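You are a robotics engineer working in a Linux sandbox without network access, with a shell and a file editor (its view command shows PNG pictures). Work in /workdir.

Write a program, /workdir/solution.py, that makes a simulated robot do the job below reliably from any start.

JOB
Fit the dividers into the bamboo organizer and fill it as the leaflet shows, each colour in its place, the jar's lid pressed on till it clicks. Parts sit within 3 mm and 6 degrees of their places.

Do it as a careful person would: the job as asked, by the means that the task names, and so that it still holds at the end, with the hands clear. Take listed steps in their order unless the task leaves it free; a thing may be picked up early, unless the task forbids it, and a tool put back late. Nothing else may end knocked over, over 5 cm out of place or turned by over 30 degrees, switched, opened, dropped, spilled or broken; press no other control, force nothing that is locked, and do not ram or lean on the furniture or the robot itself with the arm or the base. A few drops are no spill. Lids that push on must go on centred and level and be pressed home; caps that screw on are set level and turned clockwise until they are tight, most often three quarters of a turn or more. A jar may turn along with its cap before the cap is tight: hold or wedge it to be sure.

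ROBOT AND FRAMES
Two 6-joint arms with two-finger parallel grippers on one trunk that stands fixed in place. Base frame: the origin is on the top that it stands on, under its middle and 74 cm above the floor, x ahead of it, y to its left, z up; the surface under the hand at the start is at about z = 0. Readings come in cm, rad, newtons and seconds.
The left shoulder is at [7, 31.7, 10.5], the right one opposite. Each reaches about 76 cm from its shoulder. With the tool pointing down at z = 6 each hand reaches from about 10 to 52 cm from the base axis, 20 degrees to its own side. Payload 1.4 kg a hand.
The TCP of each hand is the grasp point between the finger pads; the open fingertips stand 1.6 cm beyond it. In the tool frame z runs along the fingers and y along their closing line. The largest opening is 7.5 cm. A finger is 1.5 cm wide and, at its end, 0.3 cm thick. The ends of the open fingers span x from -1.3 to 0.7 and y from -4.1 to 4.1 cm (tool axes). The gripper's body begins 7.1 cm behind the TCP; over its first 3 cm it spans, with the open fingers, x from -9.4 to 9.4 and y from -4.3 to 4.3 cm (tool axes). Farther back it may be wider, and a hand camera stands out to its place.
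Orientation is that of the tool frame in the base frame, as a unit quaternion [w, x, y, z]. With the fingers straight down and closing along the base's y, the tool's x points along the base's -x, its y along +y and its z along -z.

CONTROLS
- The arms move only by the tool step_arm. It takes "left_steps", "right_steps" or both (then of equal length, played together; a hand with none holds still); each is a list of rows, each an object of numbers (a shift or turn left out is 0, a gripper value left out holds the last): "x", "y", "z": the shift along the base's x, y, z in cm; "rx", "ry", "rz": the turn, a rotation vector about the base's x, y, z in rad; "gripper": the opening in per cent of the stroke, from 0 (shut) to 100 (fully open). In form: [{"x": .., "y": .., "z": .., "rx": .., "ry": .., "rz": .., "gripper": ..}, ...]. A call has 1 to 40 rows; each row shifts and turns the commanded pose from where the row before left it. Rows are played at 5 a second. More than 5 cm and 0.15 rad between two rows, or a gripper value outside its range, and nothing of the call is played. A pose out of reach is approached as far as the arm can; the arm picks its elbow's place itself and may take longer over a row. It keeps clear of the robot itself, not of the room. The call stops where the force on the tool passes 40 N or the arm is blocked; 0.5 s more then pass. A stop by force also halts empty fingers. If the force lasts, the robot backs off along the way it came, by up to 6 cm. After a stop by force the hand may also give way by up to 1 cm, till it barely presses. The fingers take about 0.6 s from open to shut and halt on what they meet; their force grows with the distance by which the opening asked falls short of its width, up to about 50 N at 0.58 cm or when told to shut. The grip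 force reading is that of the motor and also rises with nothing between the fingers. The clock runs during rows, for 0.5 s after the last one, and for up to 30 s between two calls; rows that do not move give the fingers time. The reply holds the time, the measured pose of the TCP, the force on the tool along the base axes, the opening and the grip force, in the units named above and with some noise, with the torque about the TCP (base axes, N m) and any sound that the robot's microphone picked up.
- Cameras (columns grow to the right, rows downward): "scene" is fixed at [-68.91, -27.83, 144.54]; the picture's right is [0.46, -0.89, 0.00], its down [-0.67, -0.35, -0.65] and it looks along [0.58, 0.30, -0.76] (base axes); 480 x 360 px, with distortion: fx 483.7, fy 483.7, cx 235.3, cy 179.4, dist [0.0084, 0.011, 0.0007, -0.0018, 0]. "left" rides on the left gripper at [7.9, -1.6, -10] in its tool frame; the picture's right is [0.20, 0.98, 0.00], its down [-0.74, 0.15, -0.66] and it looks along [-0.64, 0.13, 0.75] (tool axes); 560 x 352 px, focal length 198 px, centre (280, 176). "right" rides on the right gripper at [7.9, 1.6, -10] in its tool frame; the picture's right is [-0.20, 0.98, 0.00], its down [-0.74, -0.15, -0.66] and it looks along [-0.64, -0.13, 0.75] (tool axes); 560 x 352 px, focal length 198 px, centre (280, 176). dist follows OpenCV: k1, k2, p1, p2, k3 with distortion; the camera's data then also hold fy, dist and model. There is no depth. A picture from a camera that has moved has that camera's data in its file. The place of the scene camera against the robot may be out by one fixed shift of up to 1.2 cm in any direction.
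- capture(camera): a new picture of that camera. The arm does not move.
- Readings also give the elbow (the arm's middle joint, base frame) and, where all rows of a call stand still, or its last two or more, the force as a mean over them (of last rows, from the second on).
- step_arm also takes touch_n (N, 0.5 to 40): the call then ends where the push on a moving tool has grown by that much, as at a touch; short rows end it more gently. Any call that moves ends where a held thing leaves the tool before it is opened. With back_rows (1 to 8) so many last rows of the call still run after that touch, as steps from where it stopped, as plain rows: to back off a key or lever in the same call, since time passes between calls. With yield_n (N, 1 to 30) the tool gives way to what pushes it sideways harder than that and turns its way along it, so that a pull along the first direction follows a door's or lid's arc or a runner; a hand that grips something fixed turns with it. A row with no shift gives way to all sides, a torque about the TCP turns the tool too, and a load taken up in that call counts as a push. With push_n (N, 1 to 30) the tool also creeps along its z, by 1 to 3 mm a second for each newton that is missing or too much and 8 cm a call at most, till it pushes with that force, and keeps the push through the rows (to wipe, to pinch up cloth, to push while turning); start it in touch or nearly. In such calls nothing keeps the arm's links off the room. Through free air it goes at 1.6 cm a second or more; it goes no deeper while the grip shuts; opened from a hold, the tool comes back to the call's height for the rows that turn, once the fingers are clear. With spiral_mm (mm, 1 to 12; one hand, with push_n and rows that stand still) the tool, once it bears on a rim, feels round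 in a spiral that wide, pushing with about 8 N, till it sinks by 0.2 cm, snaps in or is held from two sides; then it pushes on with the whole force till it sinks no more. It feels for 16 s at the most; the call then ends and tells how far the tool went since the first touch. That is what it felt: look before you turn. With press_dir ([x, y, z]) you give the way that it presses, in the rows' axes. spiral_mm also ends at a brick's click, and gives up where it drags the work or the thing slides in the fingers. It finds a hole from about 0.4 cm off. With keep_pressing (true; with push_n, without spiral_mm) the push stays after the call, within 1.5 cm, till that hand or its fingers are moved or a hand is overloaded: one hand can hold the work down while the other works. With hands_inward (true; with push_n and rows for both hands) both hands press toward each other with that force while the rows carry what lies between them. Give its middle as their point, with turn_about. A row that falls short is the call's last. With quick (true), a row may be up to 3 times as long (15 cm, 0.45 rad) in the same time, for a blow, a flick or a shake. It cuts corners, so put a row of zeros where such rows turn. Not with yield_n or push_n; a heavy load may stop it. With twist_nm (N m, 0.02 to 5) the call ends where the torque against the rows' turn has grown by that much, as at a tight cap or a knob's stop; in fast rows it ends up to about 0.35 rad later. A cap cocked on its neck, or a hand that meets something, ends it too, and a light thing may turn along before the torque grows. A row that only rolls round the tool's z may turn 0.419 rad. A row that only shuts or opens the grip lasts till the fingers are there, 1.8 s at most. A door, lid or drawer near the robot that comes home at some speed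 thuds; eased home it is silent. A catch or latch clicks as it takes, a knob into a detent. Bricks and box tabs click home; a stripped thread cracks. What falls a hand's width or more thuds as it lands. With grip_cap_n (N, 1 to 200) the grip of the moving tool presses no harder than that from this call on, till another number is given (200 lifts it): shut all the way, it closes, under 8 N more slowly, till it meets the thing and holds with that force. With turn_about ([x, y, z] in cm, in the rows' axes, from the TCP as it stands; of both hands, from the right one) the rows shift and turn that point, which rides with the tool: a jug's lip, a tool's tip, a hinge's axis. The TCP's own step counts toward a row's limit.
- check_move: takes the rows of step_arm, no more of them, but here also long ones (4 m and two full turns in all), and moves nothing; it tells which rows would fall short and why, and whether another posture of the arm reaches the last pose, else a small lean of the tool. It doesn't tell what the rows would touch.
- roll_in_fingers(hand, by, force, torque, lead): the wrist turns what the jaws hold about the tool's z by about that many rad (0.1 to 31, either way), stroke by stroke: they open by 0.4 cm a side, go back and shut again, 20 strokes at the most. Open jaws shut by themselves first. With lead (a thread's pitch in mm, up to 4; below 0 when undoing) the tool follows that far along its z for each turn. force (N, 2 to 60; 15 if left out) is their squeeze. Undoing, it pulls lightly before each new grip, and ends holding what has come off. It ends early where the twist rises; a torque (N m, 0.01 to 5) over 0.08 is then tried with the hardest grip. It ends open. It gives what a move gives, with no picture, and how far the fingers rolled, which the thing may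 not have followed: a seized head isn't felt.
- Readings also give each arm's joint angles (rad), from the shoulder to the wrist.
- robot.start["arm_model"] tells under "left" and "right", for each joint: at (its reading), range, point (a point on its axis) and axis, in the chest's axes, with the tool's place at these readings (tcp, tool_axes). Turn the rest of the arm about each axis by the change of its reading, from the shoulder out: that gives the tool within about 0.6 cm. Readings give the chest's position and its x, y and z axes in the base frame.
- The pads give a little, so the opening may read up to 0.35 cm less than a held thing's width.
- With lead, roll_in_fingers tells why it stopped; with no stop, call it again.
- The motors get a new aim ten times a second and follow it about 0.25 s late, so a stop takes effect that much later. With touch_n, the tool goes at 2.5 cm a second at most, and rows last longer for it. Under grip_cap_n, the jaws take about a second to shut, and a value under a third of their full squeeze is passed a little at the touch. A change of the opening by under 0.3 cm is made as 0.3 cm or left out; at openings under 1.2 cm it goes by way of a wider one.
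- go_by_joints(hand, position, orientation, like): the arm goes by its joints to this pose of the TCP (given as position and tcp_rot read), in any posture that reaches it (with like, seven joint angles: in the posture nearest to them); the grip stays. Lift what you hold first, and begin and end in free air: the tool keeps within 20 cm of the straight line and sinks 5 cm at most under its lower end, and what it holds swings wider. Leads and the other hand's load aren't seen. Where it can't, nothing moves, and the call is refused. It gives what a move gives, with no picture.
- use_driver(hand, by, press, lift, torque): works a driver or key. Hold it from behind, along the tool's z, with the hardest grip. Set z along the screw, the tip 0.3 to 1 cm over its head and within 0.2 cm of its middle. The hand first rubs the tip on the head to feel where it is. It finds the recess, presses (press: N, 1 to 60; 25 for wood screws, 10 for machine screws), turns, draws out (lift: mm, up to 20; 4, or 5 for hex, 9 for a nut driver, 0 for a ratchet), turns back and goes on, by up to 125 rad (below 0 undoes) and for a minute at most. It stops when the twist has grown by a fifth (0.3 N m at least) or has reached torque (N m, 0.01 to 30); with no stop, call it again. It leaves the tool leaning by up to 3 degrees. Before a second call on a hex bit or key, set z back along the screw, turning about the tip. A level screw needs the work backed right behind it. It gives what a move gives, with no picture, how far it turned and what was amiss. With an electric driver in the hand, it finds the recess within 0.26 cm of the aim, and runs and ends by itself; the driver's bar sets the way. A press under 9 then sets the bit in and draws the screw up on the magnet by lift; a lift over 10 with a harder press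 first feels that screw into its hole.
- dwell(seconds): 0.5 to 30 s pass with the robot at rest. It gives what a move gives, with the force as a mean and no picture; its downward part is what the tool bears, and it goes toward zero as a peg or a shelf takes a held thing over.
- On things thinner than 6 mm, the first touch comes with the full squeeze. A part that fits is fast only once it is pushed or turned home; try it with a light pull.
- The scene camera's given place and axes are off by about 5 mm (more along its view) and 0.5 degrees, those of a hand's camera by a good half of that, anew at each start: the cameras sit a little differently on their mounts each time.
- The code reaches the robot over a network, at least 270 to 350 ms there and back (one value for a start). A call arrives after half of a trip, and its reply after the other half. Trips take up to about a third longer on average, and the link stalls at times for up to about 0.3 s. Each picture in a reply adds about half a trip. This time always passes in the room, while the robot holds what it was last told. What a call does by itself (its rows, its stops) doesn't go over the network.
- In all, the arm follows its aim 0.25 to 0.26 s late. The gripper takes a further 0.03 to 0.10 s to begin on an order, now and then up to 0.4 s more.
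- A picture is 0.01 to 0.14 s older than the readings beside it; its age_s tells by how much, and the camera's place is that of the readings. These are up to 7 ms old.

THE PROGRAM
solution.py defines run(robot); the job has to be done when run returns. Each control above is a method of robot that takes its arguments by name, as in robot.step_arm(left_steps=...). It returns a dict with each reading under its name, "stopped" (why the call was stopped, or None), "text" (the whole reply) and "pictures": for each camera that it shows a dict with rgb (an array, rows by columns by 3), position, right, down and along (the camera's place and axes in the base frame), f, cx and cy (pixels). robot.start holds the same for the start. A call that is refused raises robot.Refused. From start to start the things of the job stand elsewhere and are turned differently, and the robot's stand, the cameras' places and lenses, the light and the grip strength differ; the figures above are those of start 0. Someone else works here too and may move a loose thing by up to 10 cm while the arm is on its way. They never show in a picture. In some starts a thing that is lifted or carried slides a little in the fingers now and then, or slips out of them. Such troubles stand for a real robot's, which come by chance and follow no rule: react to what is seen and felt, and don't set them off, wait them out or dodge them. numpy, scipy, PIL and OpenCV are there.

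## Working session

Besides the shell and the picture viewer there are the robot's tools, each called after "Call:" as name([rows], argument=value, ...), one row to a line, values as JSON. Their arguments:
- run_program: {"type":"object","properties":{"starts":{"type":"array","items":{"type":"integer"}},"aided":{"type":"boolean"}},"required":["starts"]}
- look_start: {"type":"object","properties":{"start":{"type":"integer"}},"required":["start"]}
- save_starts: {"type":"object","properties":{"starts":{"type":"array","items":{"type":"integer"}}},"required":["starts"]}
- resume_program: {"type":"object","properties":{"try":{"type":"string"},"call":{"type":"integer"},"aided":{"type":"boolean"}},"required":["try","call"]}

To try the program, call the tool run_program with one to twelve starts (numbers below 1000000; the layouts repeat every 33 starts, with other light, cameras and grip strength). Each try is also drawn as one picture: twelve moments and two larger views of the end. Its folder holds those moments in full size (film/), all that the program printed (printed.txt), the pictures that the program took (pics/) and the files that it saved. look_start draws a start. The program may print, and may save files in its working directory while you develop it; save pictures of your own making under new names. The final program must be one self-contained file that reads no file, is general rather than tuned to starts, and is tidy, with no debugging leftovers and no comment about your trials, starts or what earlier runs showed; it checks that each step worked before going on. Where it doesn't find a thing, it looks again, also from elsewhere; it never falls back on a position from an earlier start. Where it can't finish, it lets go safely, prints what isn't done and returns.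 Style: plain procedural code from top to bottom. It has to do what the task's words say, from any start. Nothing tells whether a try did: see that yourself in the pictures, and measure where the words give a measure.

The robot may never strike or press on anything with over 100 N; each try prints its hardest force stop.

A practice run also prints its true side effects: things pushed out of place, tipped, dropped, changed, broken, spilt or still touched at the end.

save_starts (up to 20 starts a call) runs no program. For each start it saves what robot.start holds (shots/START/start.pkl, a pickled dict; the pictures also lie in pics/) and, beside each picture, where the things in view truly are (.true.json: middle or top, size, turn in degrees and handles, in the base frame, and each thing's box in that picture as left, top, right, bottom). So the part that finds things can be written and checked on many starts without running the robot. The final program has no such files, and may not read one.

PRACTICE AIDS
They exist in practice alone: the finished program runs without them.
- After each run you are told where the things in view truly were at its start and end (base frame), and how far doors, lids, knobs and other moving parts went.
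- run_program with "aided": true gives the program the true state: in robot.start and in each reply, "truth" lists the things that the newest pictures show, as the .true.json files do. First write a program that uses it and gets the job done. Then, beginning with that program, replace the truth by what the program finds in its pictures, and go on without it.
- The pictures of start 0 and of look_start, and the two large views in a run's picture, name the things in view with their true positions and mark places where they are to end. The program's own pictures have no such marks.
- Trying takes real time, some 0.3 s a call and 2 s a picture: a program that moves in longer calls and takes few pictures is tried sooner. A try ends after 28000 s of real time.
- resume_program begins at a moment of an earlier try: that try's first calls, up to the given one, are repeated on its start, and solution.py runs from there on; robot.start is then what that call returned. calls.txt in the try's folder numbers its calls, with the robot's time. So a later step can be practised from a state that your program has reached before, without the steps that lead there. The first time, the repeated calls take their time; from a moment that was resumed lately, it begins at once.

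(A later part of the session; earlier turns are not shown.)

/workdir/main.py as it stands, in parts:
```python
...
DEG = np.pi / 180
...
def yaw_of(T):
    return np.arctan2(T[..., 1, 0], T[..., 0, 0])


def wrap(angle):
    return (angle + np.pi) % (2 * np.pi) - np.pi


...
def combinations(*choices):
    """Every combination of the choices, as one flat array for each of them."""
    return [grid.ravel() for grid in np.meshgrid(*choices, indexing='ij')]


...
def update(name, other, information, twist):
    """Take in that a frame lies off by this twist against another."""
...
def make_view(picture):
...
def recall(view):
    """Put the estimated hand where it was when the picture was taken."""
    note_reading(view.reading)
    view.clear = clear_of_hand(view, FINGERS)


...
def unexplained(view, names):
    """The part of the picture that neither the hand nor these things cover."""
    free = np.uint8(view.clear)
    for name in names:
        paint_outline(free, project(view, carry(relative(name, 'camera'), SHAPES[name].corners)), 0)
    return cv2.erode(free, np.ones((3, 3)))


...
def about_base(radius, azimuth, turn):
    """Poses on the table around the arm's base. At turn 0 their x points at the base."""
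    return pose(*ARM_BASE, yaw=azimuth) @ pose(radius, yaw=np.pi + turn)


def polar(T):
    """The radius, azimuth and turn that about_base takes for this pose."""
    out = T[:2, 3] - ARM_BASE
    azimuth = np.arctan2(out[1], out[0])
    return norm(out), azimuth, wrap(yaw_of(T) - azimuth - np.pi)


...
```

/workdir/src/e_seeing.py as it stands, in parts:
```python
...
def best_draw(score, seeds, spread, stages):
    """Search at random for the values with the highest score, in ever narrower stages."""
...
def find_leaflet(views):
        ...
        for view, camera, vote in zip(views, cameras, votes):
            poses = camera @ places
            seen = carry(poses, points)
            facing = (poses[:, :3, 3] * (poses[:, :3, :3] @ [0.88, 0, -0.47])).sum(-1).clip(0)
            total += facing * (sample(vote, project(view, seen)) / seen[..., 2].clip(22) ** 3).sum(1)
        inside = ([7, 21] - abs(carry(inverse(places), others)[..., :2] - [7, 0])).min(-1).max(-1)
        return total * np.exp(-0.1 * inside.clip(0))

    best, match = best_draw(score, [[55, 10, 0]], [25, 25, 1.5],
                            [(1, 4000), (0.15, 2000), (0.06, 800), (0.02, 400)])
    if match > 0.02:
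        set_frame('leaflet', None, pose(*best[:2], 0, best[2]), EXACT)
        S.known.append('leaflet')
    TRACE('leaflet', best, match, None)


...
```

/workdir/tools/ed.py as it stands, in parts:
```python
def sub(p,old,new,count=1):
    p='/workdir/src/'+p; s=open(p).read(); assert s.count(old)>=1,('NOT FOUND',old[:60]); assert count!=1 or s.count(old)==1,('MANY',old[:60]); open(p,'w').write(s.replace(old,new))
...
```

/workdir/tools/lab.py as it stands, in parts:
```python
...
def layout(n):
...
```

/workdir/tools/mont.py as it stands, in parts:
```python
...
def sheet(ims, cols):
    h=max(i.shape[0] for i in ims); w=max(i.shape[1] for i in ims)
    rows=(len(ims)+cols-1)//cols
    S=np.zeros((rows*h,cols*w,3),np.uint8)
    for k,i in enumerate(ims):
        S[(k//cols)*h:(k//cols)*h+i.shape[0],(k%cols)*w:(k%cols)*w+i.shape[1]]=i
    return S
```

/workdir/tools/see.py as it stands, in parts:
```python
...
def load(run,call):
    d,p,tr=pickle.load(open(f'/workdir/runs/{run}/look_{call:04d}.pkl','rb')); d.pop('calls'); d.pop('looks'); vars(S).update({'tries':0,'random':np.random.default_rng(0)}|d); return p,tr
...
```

```bash
cd /workdir; cat src/g_moves.py src/h_grips.py src/i_put.py
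```

```text
# ---------------------------------------------------------------- moves

STROKE = 7.5


def row_of(step):
    return dict(zip(('x', 'y', 'z', 'rx', 'ry', 'rz'), step.tolist()))


def play(aims):
    """Lead the commanded pose through these readings."""
    rows = []
    for step in map(difference, [S.aim, *aims], aims):
        count = int(max(norm(step[:3]) / 4.5, norm(step[3:]) / 0.14)) + 1
        rows += [row_of(step / count)] * count
    S.aim = aims[-1]
    for first in range(0, len(rows), 40):
        send(rows[first:first + 40])


def send(rows, **options):
    note_reply(S.robot.step_arm(left_steps=rows, **options))
    if S.reply['stopped'] or 'out of reach' in S.reply['text']:
        S.aim = S.reading
        raise Trouble(f"the arm stopped: {S.reply['stopped'] or 'out of reach'}")
    if S.held and not still_holds():
        raise Trouble(f'the {S.held} slipped out')


def still_holds():
    return S.opening > 0.4 * S.gripped_width


def eased(count):
    """Shares of a way that starts and ends gently."""
    return (1 - np.cos(np.linspace(0, np.pi, int(count) + 2)[1:])) / 2


def reading_for(tool):
    joints, room = joints_reaching(tool)
    if np.min(room) < -0.01:
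        raise Trouble('a pose is out of reach')
    return links_of(joints)[-1]


def clear_of_body(tools):
    """Ask the robot if it keeps clear of itself at these poses, with a little to spare."""
    tools = pose(*0.4 * unit([3, 22] - tools[0, :2, 3])) @ tools
    joints = joints_reaching(tools)[0]
    aims = links_of(np.vstack([np.linspace(joints_for(S.aim), joints[0], 9), joints[1:]]))[-1]
    rows = [row_of(step) for step in map(difference, aims, aims[1:])]
    return 'would meet' not in S.robot.check_move(left_steps=rows)['text']


def slide(goal, pace=1.0):
    """Move the tool straight to a pose, by about the pace in cm a row."""
    aim = reading_for(goal)
    step = difference(S.aim, aim)
    play([shifted(S.aim, share * step) for share in eased(apart(S.aim, aim) / pace)])


def travel(goal):
    """Move the tool to a pose, on a way that keeps clear of everything."""
    way = way_to(goal)
    way[0] = joints_for(S.aim)
    aims = []
    for a, b in zip(way, way[1:]):
        count = max(abs(b - a) @ [45, 35, 25, 20, 18, 8] / 3.5, abs(b - a).max() / 0.07)
        aims += [links_of(a + share * (b - a))[-1] for share in eased(count + 1)]
    play(aims)
    if norm(difference(S.reading, S.aim)[:3]) > 0.7 and norm(S.reply['left_contact_force']) > 12:
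        raise Trouble('the hand is blocked')
    S.aim = shifted(S.aim, 0.3 * difference(S.aim, S.reading))


def nudge(step):
    """Move the commanded pose on by a small shift and turn."""
    play([shifted(S.aim, share * step) for share in eased(norm(step * [1, 1, 1, 12, 12, 12]) / 0.8)])


def settle(goal, tolerance):
    """Correct the tool's pose by the readings until it is within the tolerance."""
    for _ in range(4):
        step = difference(S.reading, reading_for(goal))
        if norm(step * [1, 1, 0.6, 4, 4, 6]) < tolerance:
            return
        nudge(step)


def set_opening(opening):
    send([{'gripper': float(np.clip(100 * opening / STROKE, 0, 100))}], grip_cap_n=200)


def take_picture():
    return S.robot.capture(camera='left')['pictures']['left']


def look(*closely):
    """Take a picture and learn from it. Its view has the names of the things that were seen."""
    if S.held:
        loosen(S.held, [0.03, 0.005, 0.03, 0.001, 0.01, 0.001], relative('hand', S.held))
    view = make_view(take_picture())
    observe(view, closely)
    return view


def around(radius, azimuth, height, tilt):
    """A tool pose given around the arm's base."""
    x, y = ARM_BASE + radius * np.array([np.cos(azimuth), np.sin(azimuth)])
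    return tool_pose(x, y, height, azimuth, tilt)


def look_at(point, heading, *closely, tilt=12 * DEG):
    """Go to where the camera sees this point, about along the heading, and look."""
    headings, tilts, heights = combinations(heading + np.arange(-120, 121, 15) * DEG,
                                            np.arange(0, 49, 8) * DEG, [11, 13, 15, 17])
    tools = tool_pose(0, 0, heights, headings, tilts)
    eyes, rays = (tools @ S.mount)[:, :3, 3], tools[:, :3, :3] @ [-0.33, 0.05, 0.94]
    tools[:, :2, 3] += point[:2] - (eyes + rays * (point[2] - eyes[:, 2:]) / rays[:, 2:])[:, :2]
    costs = strain(tools) + 3 * abs(headings - heading) + 4 * abs(tilts - tilt) + 0.3 * abs(heights - 13)
    costs[clearance(tools, moving_balls(), obstacles(S.held)) < 1.5] = np.inf
    if not np.isfinite(costs.min()):
        raise Trouble('a place cannot be looked at')
    travel(tools[costs.argmin()])
    return look(*closely)


# ---------------------------------------------------------------- grips

BACK, FAR_BACK = pose(z=-3.6), pose(z=-7.0)
TILTS = np.array([-12, 0, 8, 16, 24, 32, 40]) * DEG


def grip_at(x, y, z, heading, tilt, roll=0.0):
    """The tool's pose with the middle of its pads at this point."""
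    return tool_pose(x, y, z, heading, tilt) @ pose(roll=roll) @ inverse(PADS)


def part(name, home, place, entry, width, depth):
    """Where a part belongs, how high it has to be to go in, and how it can be gripped.

    The grips are given in its frame. Those in one row differ by turns that leave it the same.
    """
    half = SHAPES[name].half
    if name in DIVIDERS:
        spots, turns = 0.6 * np.arange(-int(half[0]), int(half[0]) + 1), [0]
    elif name == 'stand':
        spots, turns = np.array([-1.7, 0, 1.7]), [0, np.pi]
    else:
        spots, turns = [0], np.arange(24) * 15 * DEG
    x, heading, tilt = combinations(spots, [0, np.pi] if name in DIVIDERS else [0], TILTS)
    turns = pose(yaw=turns)
    grips = grip_at(x, 0, 2 * half[2] - depth + 0.72 * np.cos(tilt) + 0.6 * abs(np.sin(tilt)), heading, tilt)
    return SimpleNamespace(home=home, place=place, entry=entry, width=width, turns=turns,
                           grips=turns @ grips[:, None],
                           costs=0.9 * abs(x) + np.square((tilt - 12 * DEG) / (20 * DEG)))


PARTS = {name: part(name, *data) for name, data in {
    'first long divider': ('organizer', pose(0, -3.0, FLOOR), 4.1, 0.4, 1.7),
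    'second long divider': ('organizer', pose(0, 1.4, FLOOR), 4.1, 0.4, 1.7),
    'first cross divider': ('organizer', pose(-5.8, 0, FLOOR, np.pi / 2), 4.1, 0.4, 1.7),
    'second cross divider': ('organizer', pose(-1.4, 0, FLOOR, np.pi / 2), 4.1, 0.4, 1.7),
    'short divider': ('organizer', pose(4.4, 2.4, FLOOR, np.pi / 2), 4.1, 0.4, 1.7),
    'red polish': ('organizer', pose(-8.0, -5.2, FLOOR), 4.1, 1.7, 2.8),
    'teal polish': ('organizer', pose(-3.6, -5.2, FLOOR), 4.1, 1.7, 2.8),
    'yellow polish': ('organizer', pose(-8.0, -0.8, FLOOR), 4.1, 1.7, 2.8),
    'blue polish': ('organizer', pose(-3.6, -0.8, FLOOR), 4.1, 1.7, 2.8),
    'stand': ('organizer', pose(4.4, -5.2, FLOOR), 4.1, 3.6, 1.0),
    'pink lipstick': ('stand', pose(-HOLE_PITCH, 0, HOLE_FLOOR), 2.6, 1.98, 2.6),
    'orange lipstick': ('stand', pose(0, 0, HOLE_FLOOR), 2.6, 1.98, 2.6),
    'purple lipstick': ('stand', pose(HOLE_PITCH, 0, HOLE_FLOOR), 2.6, 1.98, 2.6),
    'jar': ('organizer', pose(7.3, 4.4, FLOOR), 4.1, 5.0, 2.4),
    'lid': ('jar', pose(0, 0, 6.2), 0.8, 5.2, 1.05),
}.items()}


def seat_of(name):
    return place_of(PARTS[name].home) @ PARTS[name].place


def wide_for(width):
    return min(width + 1.8, STROKE)


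def loose_for(width):
    return max(width + 0.8, 1.3)


def effort(tools, rise):
    """The strain of reaching these poses and of those that much higher."""
    return np.maximum(strain(tools), strain(raised(tools, rise)))


def ways_to_and_from(tools, rise):
    """The poses on the way to these tool poses from behind, and on the way up from them."""
    return np.stack([tools @ BACK, tools @ pose(z=-1.5), tools, raised(tools, rise / 2), raised(tools, rise)], -3)


def cost_of_grips(tools, rise, opening, names):
    costs = np.maximum(effort(tools, rise), strain(tools @ BACK))
    return crowding(ways_to_and_from(tools, rise), costs, hand_balls(opening), names)


def cost_of_taking(name):
    item = PARTS[name]
    return cost_of_grips(place_of(name) @ item.grips, lift_for(name), wide_for(item.width), obstacles())


def cheapest_grip(name, grips, costs):
    """The cheapest grip on a part that the robot allows. Chance varies it from try to try."""
    grips, costs = grips.reshape(-1, 4, 4), costs.ravel() + S.random.uniform(0, S.tries, costs.size)
    for _ in range(15):
        if not np.isfinite(costs.min()):
            break
        grip = grips[costs.argmin()]
        if clear_of_body(ways_to_and_from(place_of(name) @ grip, lift_for(name))):
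            TRACE('grip', name, costs.min(), grip)
            return grip
        costs[apart(grip, grips) < 3.5] = np.inf
    raise Trouble(f'there is no grip for the {name}')


def choose_grip(name):
    """The grip that suits both where the part is and where it belongs."""
    item = PARTS[name]
    to_put = cost_of_grips(seat_of(name) @ item.grips, item.entry + 1.2, loose_for(item.width), obstacles(name))
    return cheapest_grip(name, item.grips, cost_of_taking(name) + (to_put.min(1) + item.costs)[:, None])


def lift_for(name):
    """How far a part is lifted straight up: out of the rack, a cell or a hole."""
    return PARTS[name].entry + 1 if S.frames[name].parent == PARTS[name].home else 2.2


def close_on(name, grip, width, force, rise):
    """Go to a thing, guided by the camera, and close the fingers on it."""
    set_opening(wide_for(width))
    far = place_of(name) @ grip @ FAR_BACK
    if np.isfinite(strain(far)) and clearance(far[None], hand_balls(S.opening), obstacles())[0] > 1:
        travel(far)
        look(name)
        if name in S.lost:
            raise Trouble(f'the {name} is not where it was')
    expected = place_of(name)
    travel(expected @ grip @ BACK)
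    for _ in range(2):
        if name not in look(name).seen or norm(difference(expected, place_of(name))[:3]) > 2:
            raise Trouble(f'the {name} is not where it was')
        settle(place_of(name) @ grip @ BACK, 0.15)
    ways = ways_to_and_from(place_of(name) @ grip, rise)
    if joints_reaching(ways)[1].min() < 0.01 or clearance(ways, hand_balls(S.opening), obstacles()).min() < 0:
        raise Trouble(f'the grip on the {name} does not suit any more')
    slide(place_of(name) @ grip, 0.7)
    look(name)
    settle(place_of(name) @ grip, 0.12)
    send([{'gripper': 0.0}] + [{}] * 4, grip_cap_n=force)
    TRACE('closed', name, S.opening, S.reply['left_gripper_force'])
    if not width - 0.9 < S.opening < width + 0.5 or S.opening < 0.08:
        set_opening(wide_for(width))
        slide(place_of('hand') @ BACK)
        raise Trouble(f'the fingers missed the {name}')
    S.held, S.gripped_width = name, S.opening


def grasp(name, grip, lift):
    """Close the fingers on a part and lift it."""
    close_on(name, grip, PARTS[name].width, 30, lift)
    S.taken_from = S.frames[name].parent, S.frames[name].local
    # The pads centre and square the part. It keeps only its offset in their plane.
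    offset = to_twist(relative(name, 'hand') @ grip) * [1, 0, 1, 0, 1, 0]
    set_frame(name, 'hand', from_twist(offset) @ inverse(grip), EXACT)
    loosen(name, [0.12, 0.01, 0.08, 0.004, 0.02, 0.003], relative('hand', name))
    slide(raised(place_of('hand'), lift), 0.5)
    look()


def let_go(width):
    """Open the fingers a little and draw them back from what they held."""
    name, S.held = S.held, None
    attach(name, None)
    send([{'gripper': 100 * loose_for(width) / STROKE}] + [{}] * 2)
    slide(place_of('hand') @ BACK, 0.6)


# ---------------------------------------------------------------- putting parts in

# How a divider is started: the depths of its leading and its other end, and its shift lengthwise.
DIVIDER_STEPS = np.array([(-0.25, -1.75, -0.4), (0.55, -0.95, -0.4), (0.65, -0.85, 0.25),
                          (0.9, 0.6, 0.6), (1.1, 1.1, 0.55)])


def tool_over_seat(name, offset):
    """The tool's pose that holds the part at this offset from its seat."""
    return seat_of(name) @ offset @ S.turn @ relative('hand', name)


def off_seat(name):
    """The part's shift and turn away from its seat, along the seat's axes."""
    offsets = inverse(seat_of(name)) @ place_of(name) @ inverse(PARTS[name].turns)
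    offset = to_twist(offsets[np.trace(offsets, axis1=1, axis2=2).argmax()])
    return offset * [1, 1, 1, 1, 1, len(PARTS[name].turns) <= 2]


def slanted(name, steps):
    """A divider's offsets from its seat at these steps."""
    leading, other, along = steps.T
    return pose(along, 0, PARTS[name].entry - (leading + other) / 2,
                pitch=(leading - other) / (2 * SHAPES[name].half[0]))


def wiggle(rows, along, across):
    """Offsets that sweep to and fro: lengthwise, crosswise and about the upright axis."""
    phase = S.reply['t'] * 5 + np.arange(rows)
    size = np.minimum(1, np.arange(rows)[::-1] / 2)
    return pose(along * size * np.sin(0.8 * phase), across * size * np.sin(1.13 * phase), 0,
                0.08 * across * size * np.sin(0.61 * phase))


def choose_turn(name):
    """Choose which way round the held part goes in."""
    item = PARTS[name]
    tools = seat_of(name) @ item.turns @ relative('hand', name)
    costs = cost_of_grips(tools, item.entry + 1.2, loose_for(item.width), obstacles(name))
    if not np.isfinite(costs.min()):
        costs = effort(tools, item.entry + 1.2) - 10 * clearance(tools, hand_balls(S.opening), obstacles(name))
    if not np.isfinite(costs.min()):
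        raise Trouble(f'the {name} cannot be put in as it is held')
    S.turn = item.turns[(costs + 0.02 * apart(place_of('hand'), tools)).argmin()]


def line_up(name):
    """Bring the held part to just over its way in, guided by the camera."""
    item = PARTS[name]
    start = slanted(name, DIVIDER_STEPS[0]) if name in DIVIDERS else pose(z=item.entry + 0.3)
    for height, tolerance in ((0.3, 0.2), (0, 0.1), (0, 0.07)):
        look(item.home)
        goal = tool_over_seat(name, raised(start, height))
        if S.lost & {name, item.home, 'organizer'} or apart(place_of('hand'), goal) > 4:
            raise Trouble(f'the {name} or its place has moved')
        settle(goal, tolerance)
    TRACE('over', name, off_seat(name), None)


def start_in_grooves(name):
    """Lower one end of a divider short of its wall, feel it into its groove and let the other follow."""
    trail = difference(S.reading, S.aim)
    for before, step, rows, across in zip(DIVIDER_STEPS, DIVIDER_STEPS[1:], (6, 26, 10, 6), (0.04, 0.2, 0.06, 0.06)):
        offsets = slanted(name, np.linspace(before, step, rows + 1)[1:]) @ wiggle(rows, 0, across)
        play([shifted(reading_for(tool), trail) for tool in tool_over_seat(name, offsets)])
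        trail = 0.7 * trail
        trail[2] = max(trail[2], S.aim[2, 3] - S.reading[2, 3])
        TRACE('start', name, off_seat(name), np.array(S.reply['left_contact_force']))
    # The organizer has slid along with the divider.
    loosen_on_table('organizer', 0.4, 0.02)
    hold_to(name, 'organizer', PARTS[name].place @ pose(0.03, 0, off_seat(name)[2]), [0.05, 0.05, 9, 9, 9, 0.004])


def push():
    return S.reply['left_contact_force'][2]


def lower(name, bottom):
    """Lower the part with a light push, wiggling it where it catches. Tells if it got down."""
    aim = height = off_seat(name)[2]
    stalls, free = 0, np.clip(push(), -1, 1)
    while stalls < 5:
        tight = stalls > 0 or name in DIVIDERS[2:] and 1.7 < height < 2.9
        before, aim = aim, max(aim - (0.3 if tight else 0.55), height - (0.5 if stalls else 0.9), bottom - 0.3)
        rows, size = (10, 0.08 + 0.03 * stalls) if tight else (3, 0)
        offsets = pose(z=np.linspace(before, aim, rows + 1)[1:]) @ wiggle(rows, size, size)
        play([reading_for(tool) for tool in tool_over_seat(name, offsets)])
        height = off_seat(name)[2]
        TRACE('lower', name, np.array([aim, height, stalls]), np.array(S.reply['left_contact_force']))
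        if height < bottom + (0.25 if push() - free > 4 else 0.12):
            return True
        stalls = stalls + 1 if push() - free > 4 or aim >= before else 0
    return False


def press_down(name, limit, lowest):
    """Press the held part down until it snaps, pushes back this hard or has got this low."""
    free = np.clip(push(), -1, 1)
    for _ in range(14):
        play([raised(S.aim, -0.07), raised(S.aim, -0.14)])
        TRACE('press', '', off_seat(name)[:3], np.array(S.reply['left_contact_force']))
        snapped = 'snap' in S.reply['text'] or 'click' in S.reply['text']
        if snapped or push() - free > limit or off_seat(name)[2] < lowest:
            break
    if push() - free > 6:
        play([raised(S.aim, (push() - free - 3) / 40)])
    return snapped


def touch_down(name):
    """Set the held part, which hangs just over its seat, down in the middle of it."""
    for again in range(3):
        if again:
            nudge(np.array([0, 0, 0.45, 0, 0, 0]))
        look(PARTS[name].home)
        settle(tool_over_seat(name, pose(z=0.9 if name == 'lid' else 0.45)), 0.08)
        if name == 'lid':
            S.snapped = press_down(name, 34, -0.3)
            return
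        press_down(name, 3, 0.1)
        if norm(off_seat(name)[:2]) < 0.13:
            return


def leave_in_place(name):
    item, offset = PARTS[name], off_seat(name) * [1, 1, 0, 0, 0, 0]
    let_go(item.width)
    set_frame(name, item.home, item.place @ from_twist(offset * (name not in DIVIDERS)), np.repeat([0.15, 0.02], 3))
    loosen_on_table('organizer', 0.1, 0.01)


def put_in(name):
    """Put the held part onto its seat and let go of it."""
    item = PARTS[name]
    choose_turn(name)
    travel(tool_over_seat(name, pose(z=item.entry + 1.2)))
    line_up(name)
    if name in DIVIDERS:
        start_in_grooves(name)
    if not lower(name, 0 if name in DIVIDERS else 1.1 if name == 'lid' else 0.7):
        slide(raised(place_of('hand'), item.entry + 1.5 - off_seat(name)[2]), 0.4)
        allow_for_moving(name)
        loosen_on_table('organizer', 0.2, 0.02)
        raise Trouble(f'the {name} does not go in')
    if name not in DIVIDERS:
        touch_down(name)
    leave_in_place(name)


def centre(name):
    """Grip a part that stands in its cell, and set it down in the middle."""
    item = PARTS[name]
    costs = cost_of_grips(place_of(name) @ item.grips, 0.4, wide_for(item.width), obstacles()) + item.costs[:, None]
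    grasp(name, cheapest_grip(name, item.grips, costs), 0.5)
    S.turn = item.turns[apart(place_of(name), seat_of(name) @ item.turns).argmin()]
    if len(item.turns) > 2:
        S.turn = pose(yaw=yaw_of(inverse(seat_of(name)) @ place_of(name)))
    touch_down(name)
    leave_in_place(name)
```

```bash
cd /workdir; cat src/j_drag.py src/y_survey.py src/z_run.py; cat tools/full_dev.py tools/devrun.py build.py
```

```text
# ---------------------------------------------------------------- sliding the organizer and the rack

def about_base(radius, azimuth, turn):
    """Poses on the table around the arm's base. At turn 0 their x points at the base."""
    return pose(*ARM_BASE, yaw=azimuth) @ pose(radius, yaw=np.pi + turn)


def polar(T):
    """The radius, azimuth and turn that about_base takes for this pose."""
    out = T[:2, 3] - ARM_BASE
    azimuth = np.arctan2(out[1], out[0])
    return norm(out), azimuth, wrap(yaw_of(T) - azimuth - np.pi)


def outline_of(name):
    """Points round a thing and what rides with it, a little over the table."""
    corners = corners_of(riding_with(name))[:, :2]
    hull = corners[ConvexHull(corners).vertices]
    points = np.vstack([np.linspace(a, b, int(norm(b - a) / 1.5) + 1, endpoint=False)
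                        for a, b in zip(hull, np.roll(hull, 1, 0))])
    return np.c_[points, np.full(len(points), 1.35)]


def room_on_table(name, places, names):
    """The gap that a thing keeps to these others at each pose, or -1 where the table may end."""
    balls = np.pad(outline_of(name), ((0, 0), (0, 1)))
    gaps = np.full(len(places), -1.0)
    supported = np.flatnonzero((places[:, :2, 3] @ S.table[:, :2].T + S.table[:, 2]).max(1) < 1)
    for some in np.array_split(supported, len(supported) // 5000 + 1):
        gaps[some] = clearance(places[some], balls, names, 1.0)
    return gaps


def known_table():
    """The edges of the part of the table that is known, since things stand on it."""
    feet = [carry(place_of(name), SHAPES[name].corners) for name in S.known + ['trunk', 'arm base']]
    return ConvexHull(np.vstack(feet)[:, :2]).equations


def wall_grips():
    """Grips on the organizer's four walls, with their costs."""
    side, along, turn, tilt = combinations(range(4), [-0.7, -0.35, 0, 0.35, 0.7], [0, np.pi], TILTS[1::2])
    out, half = np.where(side % 2, 10.5, 7.7), np.where(side % 2, 7.2, 10)
    grips = pose(yaw=side * np.pi / 2) @ grip_at(along * half, out, RIM - 1.4, turn, tilt)
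    return grips, 3 * abs(along) + 2 * tilt


def clamp_grips():
    """Grips that clamp two neighbouring dividers, and with them the rack, with their costs."""
    pairs = np.array([(-5.1, 5.1), (-1.7, 7.5), (1.7, 7.5), (5.1, 10.3)])
    pair, along, turn, tilt, roll = combinations(range(4), [-0.8, -0.4, 0, 0.4, 0.8, 0.95], [0, np.pi],
                                                 np.array([10, 25, 36, 44, 50, 56]) * DEG, [-0.15, 0, 0.15])
    x, y = along * pairs[pair, 1] * np.cos(turn - np.pi), pairs[pair, 0]
    costs = 0.3 * np.hypot(x, y) + 3 * tilt + 40 * abs(roll) + 4 * (along > 0.9)
    return grip_at(x, y, 3.2 + 0.7 * tilt, turn, tilt, roll), costs


def effort_for(name, places, rise, costs, names=()):
    """The least cost of gripping a part at each of these places, if its grips cost this much."""
    usable = np.flatnonzero(np.isfinite(costs))
    usable = usable[::1 + len(usable) // 50]
    tools = places[:, None, None] @ PARTS[name].grips[usable, ::1 if name == 'stand' else 3]
    efforts = effort(tools, rise)
    if names:
        efforts = crowding(tools[..., None, :, :], efforts, HAND_BALLS + [0, 0, 0, 0.4], names)
    return (efforts.min(2) + costs[usable]).min(1, initial=25)


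def cost_of_filling(places):
    """How badly each pose of the organizer suits the arm for filling it."""
    radius, azimuth, turn = polar(place_of('rack'))
    rack, total = about_base(min(radius, 56), azimuth, np.pi * (abs(turn) > 2)), 0
    for name in DIVIDERS[::2] + ['stand', 'red polish', 'jar']:
        costs = PARTS[name].costs
        if name in DIVIDERS:
            costs = costs + effort(rack @ S.frames[name].local @ PARTS[name].grips[:, 0], 2.5)
        total += 6 * effort_for(name, places @ PARTS[name].place, 5.5, costs)
    return total


def cost_of_emptying(places):
    """How badly each pose of the rack suits the arm for taking out the dividers."""
    costs = []
    for name in riding_with('rack')[1:]:
        # The hand can only take a divider from the end of the rack that faces the arm.
        facing = PARTS[name].grips[:, 0, 0, 0] * (np.cos(polar(place_of('rack'))[2]) + 0.4) > 0
        costs.append(effort_for(name, places @ S.frames[name].local, 2.5,
                                np.where(facing, PARTS[name].costs, np.inf)))
    return 20 * (np.max(costs, 0) - 1.6).clip(0)


def outside_organizer(places, points):
    """How far each set of points stays outside the organizer at each of its poses."""
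    local = carry(inverse(places), points.reshape(-1, 3))[..., :2]
    return (abs(local) - SHAPES['organizer'].half[:2]).max(-1).reshape(len(places), len(points), -1).min(-1)


def cost_to_rack(places):
    """What it costs to serve the rack with the organizer at each of these poses."""
    rack = place_of('rack')
    radius, aside, turn = combinations([46, 50, 53, 56, 59], np.arange(-16, 17, 4) * DEG, [-0.35, 0, 0.35])
    goals = about_base(radius, polar(rack)[1] + aside, turn)
    others = [name for name in obstacles('rack') if name not in riding_with('organizer')]
    goals = np.array([rack, *goals[room_on_table('rack', goals, others) > 0.6]])
    costs = cost_of_emptying(goals) + apart(rack, goals) + 8 * (np.arange(len(goals)) > 0)
    overlap = (1.2 - outside_organizer(places, carry(goals, outline_of('rack')[::3]))).clip(0)
    total = (costs + 15 * overlap).min(1)
    grips, grip_costs = clamp_grips()
    grip_costs = grip_costs + cost_of_grips(rack @ grips, 0.3, wide_for(3.7), others)
    if costs[0] > 30 and np.isfinite(grip_costs.min()):
        # The hand camera has to pass beside the organizer while the rack is drawn in.
        cameras = carry(rack @ grips[np.isfinite(grip_costs)], HAND_BALLS[10:11, :3])
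        lanes = cameras + np.linspace(0, 9, 4)[:, None] * unit(np.r_[ARM_BASE - rack[:2, 3], 0])
        overlap = (3.2 - outside_organizer(places, lanes)).clip(0) * (cameras[:, 0, 2] < RIM + 3)
        total += (grip_costs[np.isfinite(grip_costs)] + 15 * overlap).min(1)
    return total


def way_on_table(name, cost_by_turn, cost_by_place=None):
    """Poses along a free way on which a thing slides to where it costs least, and the gain.

    The first cost is the same all round the arm's base, and the second may depend on the place.
    """
    radius, azimuth, turn = polar(place_of(name))
    steps = np.array([np.arange(-18, 9), np.arange(-26, 27), np.arange(-20, 21)], object)
    size = [len(step) for step in steps]
    cells = np.array(combinations(*steps)).T
    states = [radius, azimuth, turn] + cells * [1.25, 1.25 / max(radius, 45), 0.1]
    places, start = about_base(*states.T), np.flatnonzero(~cells.any(1))[0]
    gaps = room_on_table(name, places, obstacles(name))
    free = (gaps > min(0.25, gaps[start] - 0.2)) & (states[:, 0] > 24) & (gaps != -1)
    free[start] = True
    weights = 1 + 12 * np.exp(-gaps / 0.3)
    ends, lengths = [], []
    for move in np.array(combinations(*[[-1, 0, 1]] * 3)).T[:13]:
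        a = np.flatnonzero(free & ((cells + move >= cells[0]) & (cells + move <= cells[-1])).all(1))
        b = a + move @ [size[1] * size[2], size[2], 1]
        ends.append(np.array([a, b])[:, free[b]])
        lengths.append(norm(move) * (weights[a] + weights[b])[free[b]] / 2)
    graph = csr_matrix((np.hstack(lengths), np.hstack(ends)), shape=(len(cells),) * 2)
    total, before = dijkstra(graph, directed=False, indices=start, return_predecessors=True)
    by_turn = cost_by_turn(places.reshape(*size, 4, 4)[:, 26].reshape(-1, 4, 4))
    total += np.broadcast_to(by_turn.reshape(size[0], 1, -1), size).ravel() + weights
    some = np.r_[start, np.argsort(total)[:min(np.isfinite(total).sum(), 9000):3]]
    total = total[some] + (cost_by_place(places[some]) if cost_by_place else 0)
    way = [some[total.argmin()]]
    while way[-1] != start:
        way.append(before[way[-1]])
    way = np.repeat(states[way[::-1]], 2, 0)
    for _ in range(4):
        way[1:-1] = (way[:-2] + 2 * way[1:-1] + way[2:]) / 4
    return about_base(*way.T), total[0] - total.min()


def best_handle(name, way, grips, costs, width):
    """The grip that takes a thing farthest along a way, and the part of the way that it covers."""
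    costs = costs + cost_of_grips(way[0] @ grips, 0.3, wide_for(width), obstacles())
    grips, costs = grips[np.isfinite(costs)], costs[np.isfinite(costs)]
    reached = np.zeros(len(grips), int)
    for k in range(1, len(way)):
        going = np.flatnonzero(reached == k - 1)
        tools = way[k] @ grips[going]
        fine = np.isfinite(strain(tools) + strain(tools @ BACK))
        if k % 2 and fine.any():
            fine[fine] = clearance(tools[fine], hand_balls(loose_for(width)), obstacles(name)) > 0.4
        reached[going[fine]] = k
    if not reached.any():
        raise Trouble(f'there is no grip for sliding the {name}')
    best = np.argmax(reached + 15 * (reached == len(way) - 1) - costs - 1e3 * (reached == 0))
    TRACE('handle', name, (reached[best], len(way) - 1, costs[best]), grips[best])
    return grips[best], way[:reached[best] + 1]


def drag(name, *costs_of):
    """Slide the organizer by a wall, or the rack by two dividers, to where it costs least."""
    (grips, costs), width, force = (wall_grips(), 1.0, 30) if name == 'organizer' else (clamp_grips(), 3.7, 8)
    for _ in range(6):
        way, gain = way_on_table(name, *costs_of)
        TRACE('way', name, gain, way)
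        if gain < 8:
            return
        grip, way = best_handle(name, way, grips, costs, width)
        close_on(name, grip, width, force, 0.3)
        attach(name, 'hand')
        held, first = relative('hand', name), to_twist(inverse(way[0]) @ place_of(name))
        fading = np.linspace(1, 0, len(way))
        play([reading_for(raised(place @ from_twist(share * first) @ held, 0.15))
              for place, share in zip(way, fading)] + [reading_for(way[-1] @ held)])
        let_go(width)
        place = place_of(name)
        set_frame(name, None, pose(*place[:2, 3], 0, yaw_of(place)), EXACT)
        loosen_on_table(name, 0.7, 0.08)
        look()


def arrange():
    """Slide the organizer and the rack to where the arm can work at both."""
    drag('organizer', cost_of_filling, cost_to_rack)
    drag('rack', cost_of_emptying)


def make_way_for(name):
    """Slide the organizer to where this part, as it can be taken, can also be put in."""
    item = PARTS[name]
    seat = inverse(place_of('organizer')) @ seat_of(name)
    costs = cost_of_taking(name).min(1) + item.costs
    around_it = obstacles('organizer')
    drag('organizer', lambda places: 3 * effort_for(name, places @ seat, item.entry + 1.5, costs),
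         lambda places: 3 * effort_for(name, places @ seat, item.entry + 1.5, costs, around_it))


# ---------------------------------------------------------------- the survey

# Poses for looking round: radius and azimuth about the arm's base, height and tilt.
NEAR_LOOKS = [(27, 25, 17, 22), (27, -10, 17, 22), (23, -20, 15, 6), (27, -45, 17, 22), (23, -50, 15, 6),
              (22, -80, 15, 6), (16, -70, 14.5, 0), (16, -25, 14.5, 0), (23, 10, 15, 6)]
FAR_LOOKS = [(42, 12, 15, 30), (44, -14, 15, 34), (38, -35, 15, 22), (36, -58, 15, 22), (30, -78, 15, 15)]


def go_and_look_from(radius, azimuth, height, tilt):
    travel(around(radius, azimuth * DEG, height, tilt * DEG))
    return take_picture()


def missing():
    return [name for name in LOOSE_THINGS if name not in S.known or name in S.lost]


def survey():
    """Look over the table and find everything on it."""
    pictures = [go_and_look_from(*place) for place in NEAR_LOOKS]
    S.table_colour = colour_of_table(pictures)
    views = [make_view(pictures[k]) for k in (2, 8, 1, 0, 3, 4, 5, 7, 6)]
    for view in views[:3]:
        fit_fingers(view)
    for view in views[:5]:
        observe(view, sought=['organizer'])
    for place in FAR_LOOKS:
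        if 'organizer' not in S.known:
            views.insert(0, make_view(go_and_look_from(*place)))
            observe(views[0], sought=['organizer'])
    if 'organizer' not in S.known:
        raise Trouble('the organizer was not found')
    find_leaflet(views[:-2])
    turn_organizer_right(views[:4])
    for view in views:
        observe(view)
    note_reply(S.reply)
    radius, azimuth, _ = polar(place_of('organizer'))
    closer = [look_at(about_base(radius, azimuth + aside, 0)[:3, 3] + [0, 0, 3], azimuth + aside, tilt=28 * DEG)
              for aside in (8 * DEG, -8 * DEG)]
    turn_organizer_right(closer)
    closer.append(look_at(place_of('leaflet')[:3, 3], polar(place_of('leaflet'))[1], tilt=28 * DEG))
    find_leaflet(closer + views[:-2])
    for view in closer:
        observe(view)
    for place in FAR_LOOKS:
        if missing():
            observe(make_view(go_and_look_from(*place)))
    S.table = known_table()


# ---------------------------------------------------------------- the job

def search_for(name):
    """Look for a lost thing round its last place, and then all over the table."""
    radius, azimuth, _ = polar(place_of(name))
    spots = [(radius, azimuth, 0), (radius - 7, azimuth + 6 / radius, -0.5), (radius - 7, azimuth - 6 / radius, 0.5),
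             (radius + 7, azimuth, 0)] + [(r + 6, a * DEG, 0) for r, a, _, _ in NEAR_LOOKS + FAR_LOOKS]
    for radius, azimuth, aside in spots:
        if name in S.known and name not in S.lost:
            return
        try:
            look_at(about_base(radius, azimuth, 0)[:3, 3], azimuth + aside, name)
        except Trouble:
            continue
    raise Trouble(f'the {name} was not found')


def error_of(name):
    """How far a part is from its seat: sideways, and up or down at its worst corner."""
    offset = off_seat(name)
    return norm(offset[:2]), abs(offset[2]) + abs(offset[3:5]) @ SHAPES[name].half[1::-1]


def inspect(name):
    """Look at a part in its place until the camera has measured it."""
    seat = seat_of(name)
    azimuth = polar(seat)[1]
    if name in DIVIDERS:
        headings = sorted(azimuth + wrap(yaw_of(seat) + np.array([-2.2, -0.9, 0.9, 2.2]) - azimuth),
                          key=lambda heading: abs(heading - azimuth))[:3]
    elif name in look(name).seen and error_of(name)[0] < 0.13:
        return
    else:
        headings = azimuth + np.array([0, 0.8, -0.8])
    for heading in headings:
        if name in look_at(seat[:3, 3] + [0, 0, 3], heading, name).seen:
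            return
    S.lost.add(name)


def sits_well(name):
    aside, height = error_of(name)
    TRACE('sits', name, off_seat(name), name in S.lost)
    return name not in S.lost and aside < 0.22 and height < 0.35


def recover():
    """After a trouble, see what the fingers hold and take the hand clear."""
    name, S.held = S.held, None
    send([{}] * 3)
    if name and still_holds():
        S.held = name
    elif name:
        set_frame(name, *S.taken_from, EXACT)
        allow_for_moving(name)
        S.lost.add(name)
        TRACE('dropped', name, place_of('hand')[:3, 3], None)
        set_opening(wide_for(S.gripped_width))
    look()


def pick_up(name):
    try:
        grip = choose_grip(name)
    except Trouble:
        make_way_for(name)
        grip = choose_grip(name)
    grasp(name, grip, lift_for(name))


def see_to(name):
    """Get a part into its place, trying again when something goes wrong. Tells if it is there."""
    item = PARTS[name]
    for S.tries in range(8):
        try:
            for needed in ('organizer', item.home, S.frames[name].parent, name):
                if needed not in (None, 'hand', S.held):
                    search_for(needed)
            if name not in DIVIDERS + ['lid'] and S.frames[name].parent == item.home and error_of(name)[1] < 0.35:
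                centre(name)
            else:
                if not S.held:
                    pick_up(name)
                put_in(name)
            inspect(name)
            if sits_well(name):
                return True
        except Trouble as trouble:
            TRACE('trouble', name, trouble, None)
            recover()
            if 'not found' in str(trouble):
                break
    return False
import sys; sys.path.insert(0,'/workdir/tools')
from devrun import *
def run(robot):
    begin(robot)
    try:
        survey(); log('missing',missing()); save('survey')
        for k in range(3):
            try: search_for('organizer'); search_for('rack'); arrange(); break
            except Trouble as e: trace('trouble','arrange',e,None); recover()
        save('arranged')
        for name in PARTS:
            ok=see_to(name); log('RESULT',name,ok); save(name.replace(' ','_'))
            if S.held: S.held=None; set_frame(name,None,pose(200),EXACT); set_opening(7)
        travel(around(27,0,17,.4)); look()
    except Exception: log('CRASH',traceback.format_exc())
    log('time',time.time()-D.t0)
"""dev harness: counts calls, logs to log.txt, stores snapshots"""
import sys,pickle,os,time,traceback,copy; sys.path.insert(0,'/workdir'); sys.path.insert(0,'/workdir/tools')
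os.environ['OMP_NUM_THREADS']='1'
import main as M
from main import *
np.set_printoptions(precision=2,suppress=True,linewidth=200)
D=SimpleNamespace(n=0,looks=0,truth=None,t0=time.time())
def log(*a):
    with open('log.txt','a') as f: print('%4d'%D.n,*a,file=f)
def snapshot():
    return {k:v for k,v in vars(S).items() if k not in('robot','reply')}|{'reply':{k:v for k,v in S.reply.items() if k!='pictures'},'calls':D.n,'looks':D.looks}
def save(tag): pickle.dump(snapshot(),open(f'snap_{tag}.pkl','wb')); log('SNAP',tag)
def restore(path):
    d=pickle.load(open(path,'rb')); D.n=d.pop('calls'); D.looks=d.pop('looks'); vars(S).update(d)
class Wrap:
    def __init__(s,r): s.r=r; s.start=r.start; s.Refused=r.Refused
    def step_arm(s,**k):
        D.n+=1; r=s.r.step_arm(**k)
        if r['stopped']: log('STOP',r['stopped'])
        if 'heard' in r['text']: log('SOUND',r.get('heard'))
        return r
    def check_move(s,**k):
        D.n+=1; r=s.r.check_move(**k)
        if 'every row' not in r['text']: log('check',r['text'][:90])
        return r
    def capture(s,**k):
        D.n+=1; r=s.r.capture(**k); D.truth=r.get('truth'); D.looks+=1
        if D.truth: watch(D.truth)
        if k['camera']=='left':
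            d=snapshot(); d['covariance']=d['covariance']; p=dict(r['pictures']['left'])
            pickle.dump((d,p,D.truth),open('look_%04d.pkl'%D.n,'wb'))
        return r
def pol(T):
    o=T[:2,3]-ARM_BASE; az=np.arctan2(o[1],o[0]); return 'r%.0f az%.0f h%.0f'%(norm(o),az/DEG,wrap(yaw_of(T)+np.pi-az)/DEG)
def tilt(G): return np.arctan2(G[:2,2]@-G[:2,0],-G[2,2]*norm(G[:2,0]))/DEG
def trace(k,name,a,b):
    if k=='grip': log('grip',name,'cost %.1f'%a,b[:3,3],'tilt %.0f'%tilt(b))
    elif k=='handle': log('handle',name,np.array(a),b[:3,3],'tilt %.0f'%tilt(b))
    elif k=='way': log('way',name,a,pol(b[0]),'->',pol(b[-1]))
    elif k in('over','start'): log(k,name,deg(a),b)
    elif k=='flip': log('flip',np.array(name))
    elif k in SHAPES or k=='fingers': pass
    elif k=='follow':
        if a and a.share<0.6: log('weak',name,'%.2f len %d'%(a.share,a.length))
    elif k=='found':
        if a[:3,3].any(): log('FOUND',name,a[:3,3],'->',place_of(name)[:3,3])
    elif k=='sits': log('SITS',name,deg(a),'LOST' if b else '')
    elif k=='trouble': log('TROUBLE',name,a,'at',[f.name for f in traceback.extract_tb(a.__traceback__)][1:])
    else: log(k,name,a,b)
M.TRACE=trace
def begin(robot,snap=None):
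    S.robot=Wrap(robot)
    if snap: restore(snap)
    else: start_estimates(robot.start)
def deg(t): return np.r_[t[:3],t[3:]/DEG]
def status(name):
    log('  off',deg(off_seat(name)),'lag',difference(S.aim,S.reading)[:3],'F',np.array(S.reply['left_contact_force']),'op %.2f'%S.opening,'inhand',deg(to_twist(inverse(D.grip)@relative(name,'hand'))) if S.held else '')
def begin_at(robot,run,call,closely=()):
    """resume right after the capture of a look"""
    d,p,tr=pickle.load(open(f'/workdir/runs/{run}/look_{call:04d}.pkl','rb')); D.n=d.pop('calls'); D.looks=d.pop('looks'); vars(S).update(d)
    S.robot=SimpleNamespace(capture=lambda camera:{'pictures':{'left':p}}); look(*closely); S.robot=Wrap(robot)

NAMES={'organizer':'bamboo organizer','stand':'lipstick stand','jar':'cotton swab jar','lid':'jar lid'}
def true_name(n): return NAMES.get(n) or (' '.join(n.split()[-2:]).replace('polish','nail polish'))
D.seen={}; D.hand=None
def watch(truth):
    """log true disturbances: things that moved on the table, parts that slid in the fingers"""
    for t in truth:
        n=t['name']
        if 'divider' in n or 'centre' not in t: continue
        c=np.array(t['centre']); old=D.seen.get(n); D.seen[n]=(c,t['tilt'])
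        mine=[k for k in SHAPES if true_name(k)==n]
        if old and not(mine and S.frames[mine[0]].parent) and (norm(c-old[0])>0.7 or abs(t['tilt']-old[1])>10): log('TRUE moved',n,old[0],'->',c,'tilt',t['tilt'])
    if S.held in PARTS and S.frames[S.held].parent=='hand':
        n=S.held; c=(place_of(n)@pose(z=SHAPES[n].half[2]))[:3,3]; ts=[t for t in truth if t['name']==true_name(n)]
        if ts:
            t=min(ts,key=lambda t:norm(t['centre']-c)); e=t['centre']-c; et=t['tilt']-np.arccos(min(1,place_of(n)[2,2]))/DEG
            if abs(e[2])>0.35 or abs(et)>4: log('TRUE inhand',n,e,'tilt',t['tilt'],'(%.0f)'%et,'op',S.opening)
import glob,sys
src=''.join(open(f).read() for f in sorted(glob.glob('/workdir/src/*.py')))
open('/workdir/main.py','w').write(src)
```

```bash
cd /workdir; cat tools/leaf.py; cat tools/ed.py; cat tools/sumlog.py; cat tools/see.py | head -50; df -h /workdir | tail -1; du -sh runs
```

```text
from see import *
M.TRACE=lambda *a:None
for d in sorted(glob.glob('/workdir/runs/01[3489]_start*')):
    run=d.split('/')[-1]; n=int(run.split('start')[1])%33
    if not glob.glob(d+'/snap_survey.pkl') or not glob.glob(d+'/look_0022.pkl'): continue
    P=[load(run,c)[0] for c in (20,22,6,18,4,2,8,10,12)]; vars(S).update(pickle.load(open(d+'/snap_survey.pkl','rb')))
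    T=layout(n)[1]; off=lambda:deg2(inverse(inverse(T['organizer'])@T['leaflet'])@relative('leaflet','organizer'))
    deg2=lambda X:np.r_[X[:2,3],yaw_of(X)/DEG].round(1)
    old=off(); V=[make_view(p) for p in P]; known=list(S.known)
    S.known=['organizer']; find_leaflet(V[2:]); first=off(); S.known=known; find_leaflet(V); print(run,old,first,off())
def sub(p,old,new,count=1):
    p='/workdir/src/'+p; s=open(p).read(); assert s.count(old)>=1,('NOT FOUND',old[:60]); assert count!=1 or s.count(old)==1,('MANY',old[:60]); open(p,'w').write(s.replace(old,new))
def fn(p,name,new):
    """replace a top-level function"""
    import re
    p='/workdir/src/'+p; s=open(p).read(); m=re.search(r'^def %s\(.*?(?=^\S|\Z)'%name,s[:],re.S|re.M)
    a=s.index('def %s('%name); b=re.search(r'\n\n\n(?=\S)',s[a:]); b=a+b.start()+1 if b else len(s)
    open(p,'w').write(s[:a]+new.strip('\n')+'\n'+s[b:] if new.strip() else s[:a]+s[b+2:])
"""sumlog.py RUNNO [pattern]: short summary of a batch"""
import sys,glob,re
pat=sys.argv[2] if len(sys.argv)>2 else 'TRUE|TROUBLE|CRASH|Error|FOUND|dropped|STOP|thud'
for d in sorted(glob.glob(f'/workdir/runs/{int(sys.argv[1]):03d}_start*'),key=lambda d:int(d.split('start')[-1])):
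    L=open(d+'/log.txt').read().split('\n'); n=int(d.split('start')[-1])
    bad=[re.search('RESULT (.*) False',l)[1] for l in L if re.search('RESULT .* False',l)]
    print('==',n,'(%d)'%(n%33),'ok',sum('RESULT' in l and 'True' in l for l in L),'bad',bad,[l.split()[0]+'c '+l.split()[2][:4]+'s' for l in L if ' time ' in l])
    last=None;k=0
    for l in L:
        if re.search(pat,l):
            l=re.sub(' +',' ',l).replace('[ ','[').replace("'",''); key=re.sub(r'[-\d.]+','',l).replace(' ','')
            if key!=last:
                k+=1
                if k<=int(sys.argv[3] if len(sys.argv)>3 else 12): print('  ',l[:150])
            last=key
"""see.py RUN call... [k=2] [crop=x0,y0,x1,y1] [raw=1] : replay looks and overlay"""
from lab import *
import glob
def load(run,call):
    d,p,tr=pickle.load(open(f'/workdir/runs/{run}/look_{call:04d}.pkl','rb')); d.pop('calls'); d.pop('looks'); vars(S).update({'tries':0,'random':np.random.default_rng(0)}|d); return p,tr
def replay(run,call,closely=()):
    p,tr=load(run,call); S.robot=SimpleNamespace(capture=lambda camera:{'pictures':{'left':p}})
    mv=M.make_view; keep=[]
    M.make_view=lambda q:keep.append(mv(q)) or keep[0]
    try: seen=M.look(*closely)
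    finally: M.make_view=mv
    return keep[0],tr
if __name__=='__main__':
    o=dict(a.split('=') for a in sys.argv[2:] if '=' in a); ims=[]
    for c in [int(a) for a in sys.argv[2:] if '=' not in a]:
        v,tr=replay(sys.argv[1],c,o['closely'].split(',') if 'closely' in o else ()); k=float(o.get('k',1)); k=int(k); crop=eval(o.get('crop','(0,0,560,280)'))
        print(c,'seen',sorted(v.seen),'lost',S.lost)
        if o.get('raw'): ims.append(cv2.resize(v.rgb[crop[1]:crop[3],crop[0]:crop[2],::-1].astype(np.uint8),None,fx=k,fy=k,interpolation=cv2.INTER_CUBIC))
        if o.get('raw')!='2': ims.append(overlay(v,k=k,crop=crop))
        cv2.putText(ims[-1],str(c),(3,14),0,.5,(0,0,255),2)
    cv2.imwrite('/workdir/v/a.png',sheet(ims,int(o.get('n',3))))
/dev/vda        252G  5.9G   76G   8% /
3.3G	runs
```

```bash
cd /workdir; export OMP_NUM_THREADS=1 OPENBLAS_NUM_THREADS=1; python3 - <<'E'
import sys; sys.path.insert(0,'tools')
from ed import *
sub('e_seeing.py',"""    best, match = best_draw(score, [[55, 10, 0]], [25, 25, 1.5],
                            [(1, 4000), (0.15, 2000), (0.06, 800), (0.02, 400)])
""","""    starts = about_base(*combinations(np.arange(25, 90, 5), np.arange(-80, 41, 6) * DEG, np.arange(-1.2, 1.3, 0.3)))
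    best, match = best_draw(score, np.c_[starts[:, :2, 3], yaw_of(starts) + np.pi], [4, 4, 0.2],
                            [(0.5, 2000), (0.7, 2000), (0.35, 800), (0.12, 400)])
""")
E
python3 build.py; cd tools; python3 - <<'E'
from lab import *
for n in range(33):
    T=layout(n)[1]['leaflet']; r,az,t=polar(T); print(n,round(r),round(az/DEG),round(wrap(t+np.pi)/DEG),end=' | ')
E
time python3 leaf.py
```

```text
0 55 -24 -11 | 1 56 -26 -5 | 2 61 -46 -58 | 3 65 -42 -51 | 4 66 -39 -59 | 5 70 -46 -38 | 6 56 -24 -28 | 7 49 -34 -19 | 8 69 -41 -40 | 9 57 -11 -50 | 10 67 -33 -62 | 11 54 -11 -31 | 12 44 -23 -17 | 13 48 -33 -8 | 14 56 -46 -51 | 15 46 -33 -17 | 16 64 -41 -62 | 17 58 -11 -41 | 18 57 -12 -28 | 19 65 -44 -36 | 20 50 -25 -18 | 21 54 -7 -37 | 22 63 -51 -18 | 23 55 -24 -35 | 24 56 -21 -6 | 25 58 -20 -43 | 26 50 -21 -12 | 27 55 -22 -33 | 28 47 -24 -21 | 29 53 -12 -22 | 30 51 -22 -27 | 31 51 -28 -25 | 32 56 -18 -31 | 013_start0 [-0.7 -2.6  0.9] [ 0.4 -2.6  1.2] [ 0.3 -2.4  1. ]
013_start1 [-2.1 -0.8 -0. ] [-0.7 -1.6  1.6] [-1.  -1.8  3.4]
013_start13 [-1.   1.1  1. ] [0.2 1.3 0.2] [0.2 1.2 0.2]
013_start7 [-0.7  1.  -3.7] [0.6 0.6 0.2] [1.1 0.4 2.9]
014_start0 [-1.2 -2.2  0.7] [ 0.1 -2.4  0.4] [ 0.4 -2.6  1.7]
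014_start1 [-2.1 -0.3 -0.5] [-0.8 -1.7  3.6] [-1.  -1.4  0.4]
014_start13 [-0.6  0.9  1.3] [ 0.3  1.2 -0.2] [0.7 1.2 0.3]
014_start3 [-3.5  0.2 -0.3] [-5.2 -1.1 -4. ] [ 3.5 -0.2 16.3]
014_start7 [-0.5  1.1 -1.6] [-1.2  2.1 -8.3] [1.8 0.1 4. ]
018_start1 [-2.1 -1.3  1.3] [-0.7 -1.8  4.2] [-0.9 -1.7  2.3]
018_start11 [-0.3 -0.3 -1.7] [ 0.7  0.3 -1. ] [ 0.8  0.1 -2.4]
018_start15 [-1.4 -1.6  0.6] [-1.7  1.2 -6.4] [-0.8  1.1 -4.8]
018_start19 [-11.7  -2.1 -13.6] [ -7.6  -0.4 -11.5] [-1.2  0.6  3.9]
018_start2 [-2.5  0.5 -1.3] [-3.9  0.6 -5.4] [0.8 2.5 2.2]
018_start5 [-1.   1.   1.6] [ 0.3  2.1 -0.4] [0.  2.  0.4]
018_start6 [-1.3  2.9 -3.3] [ 12.9 -16.4  91.8] [ 15.3 -15.6  81.3]
018_start9 [-2.3 -0.2 -2. ] [-1.4  1.3 -1.9] [-1.5  1.1 -1.4]
019_start0 [-0.9 -2.5  0.6] [ 0.3 -2.5  0.9] [-0.  -2.3  0.5]
019_start5 [-1.2  1.4 -0.5] [-0.   2.1  0.2] [0.1 2.1 0.4]
real	0m28.640s
user	0m29.180s
sys	0m0.650s
```

```bash
cd /workdir/tools; export OMP_NUM_THREADS=1 OPENBLAS_NUM_THREADS=1; cat > leaf2.py <<'E'
from see import *
run=sys.argv[1]; d='/workdir/runs/'+run
P=[load(run,c)[0] for c in (20,22,6,18,4,2,8,10,12)]; vars(S).update(pickle.load(open(d+'/snap_survey.pkl','rb')))
S.known.remove('leaflet'); ims=[]
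for p in P[:6]:
    view=make_view(p); recall(view)
    redness, _, brightness = cv2.split(view.features)
    paper = np.minimum((redness - 0.015) / 0.03, brightness / 0.15).clip(-0.7, 1)
    paper = cv2.morphologyEx(paper, cv2.MORPH_CLOSE, np.ones((9, 9)))
    v=cv2.blur(paper * unexplained(view, S.known), (9, 9))
    ims+= [view.rgb[:280,:,::-1].astype(np.uint8), np.dstack([np.uint8((v[:280]+1)*127)]*3)]
cv2.imwrite('/workdir/v/a.png',cv2.resize(sheet(ims,4),None,fx=.7,fy=.7)); print(S.table_colour)
E
python3 leaf2.py 018_start6
```

```text
[182. 173. 162.]
```

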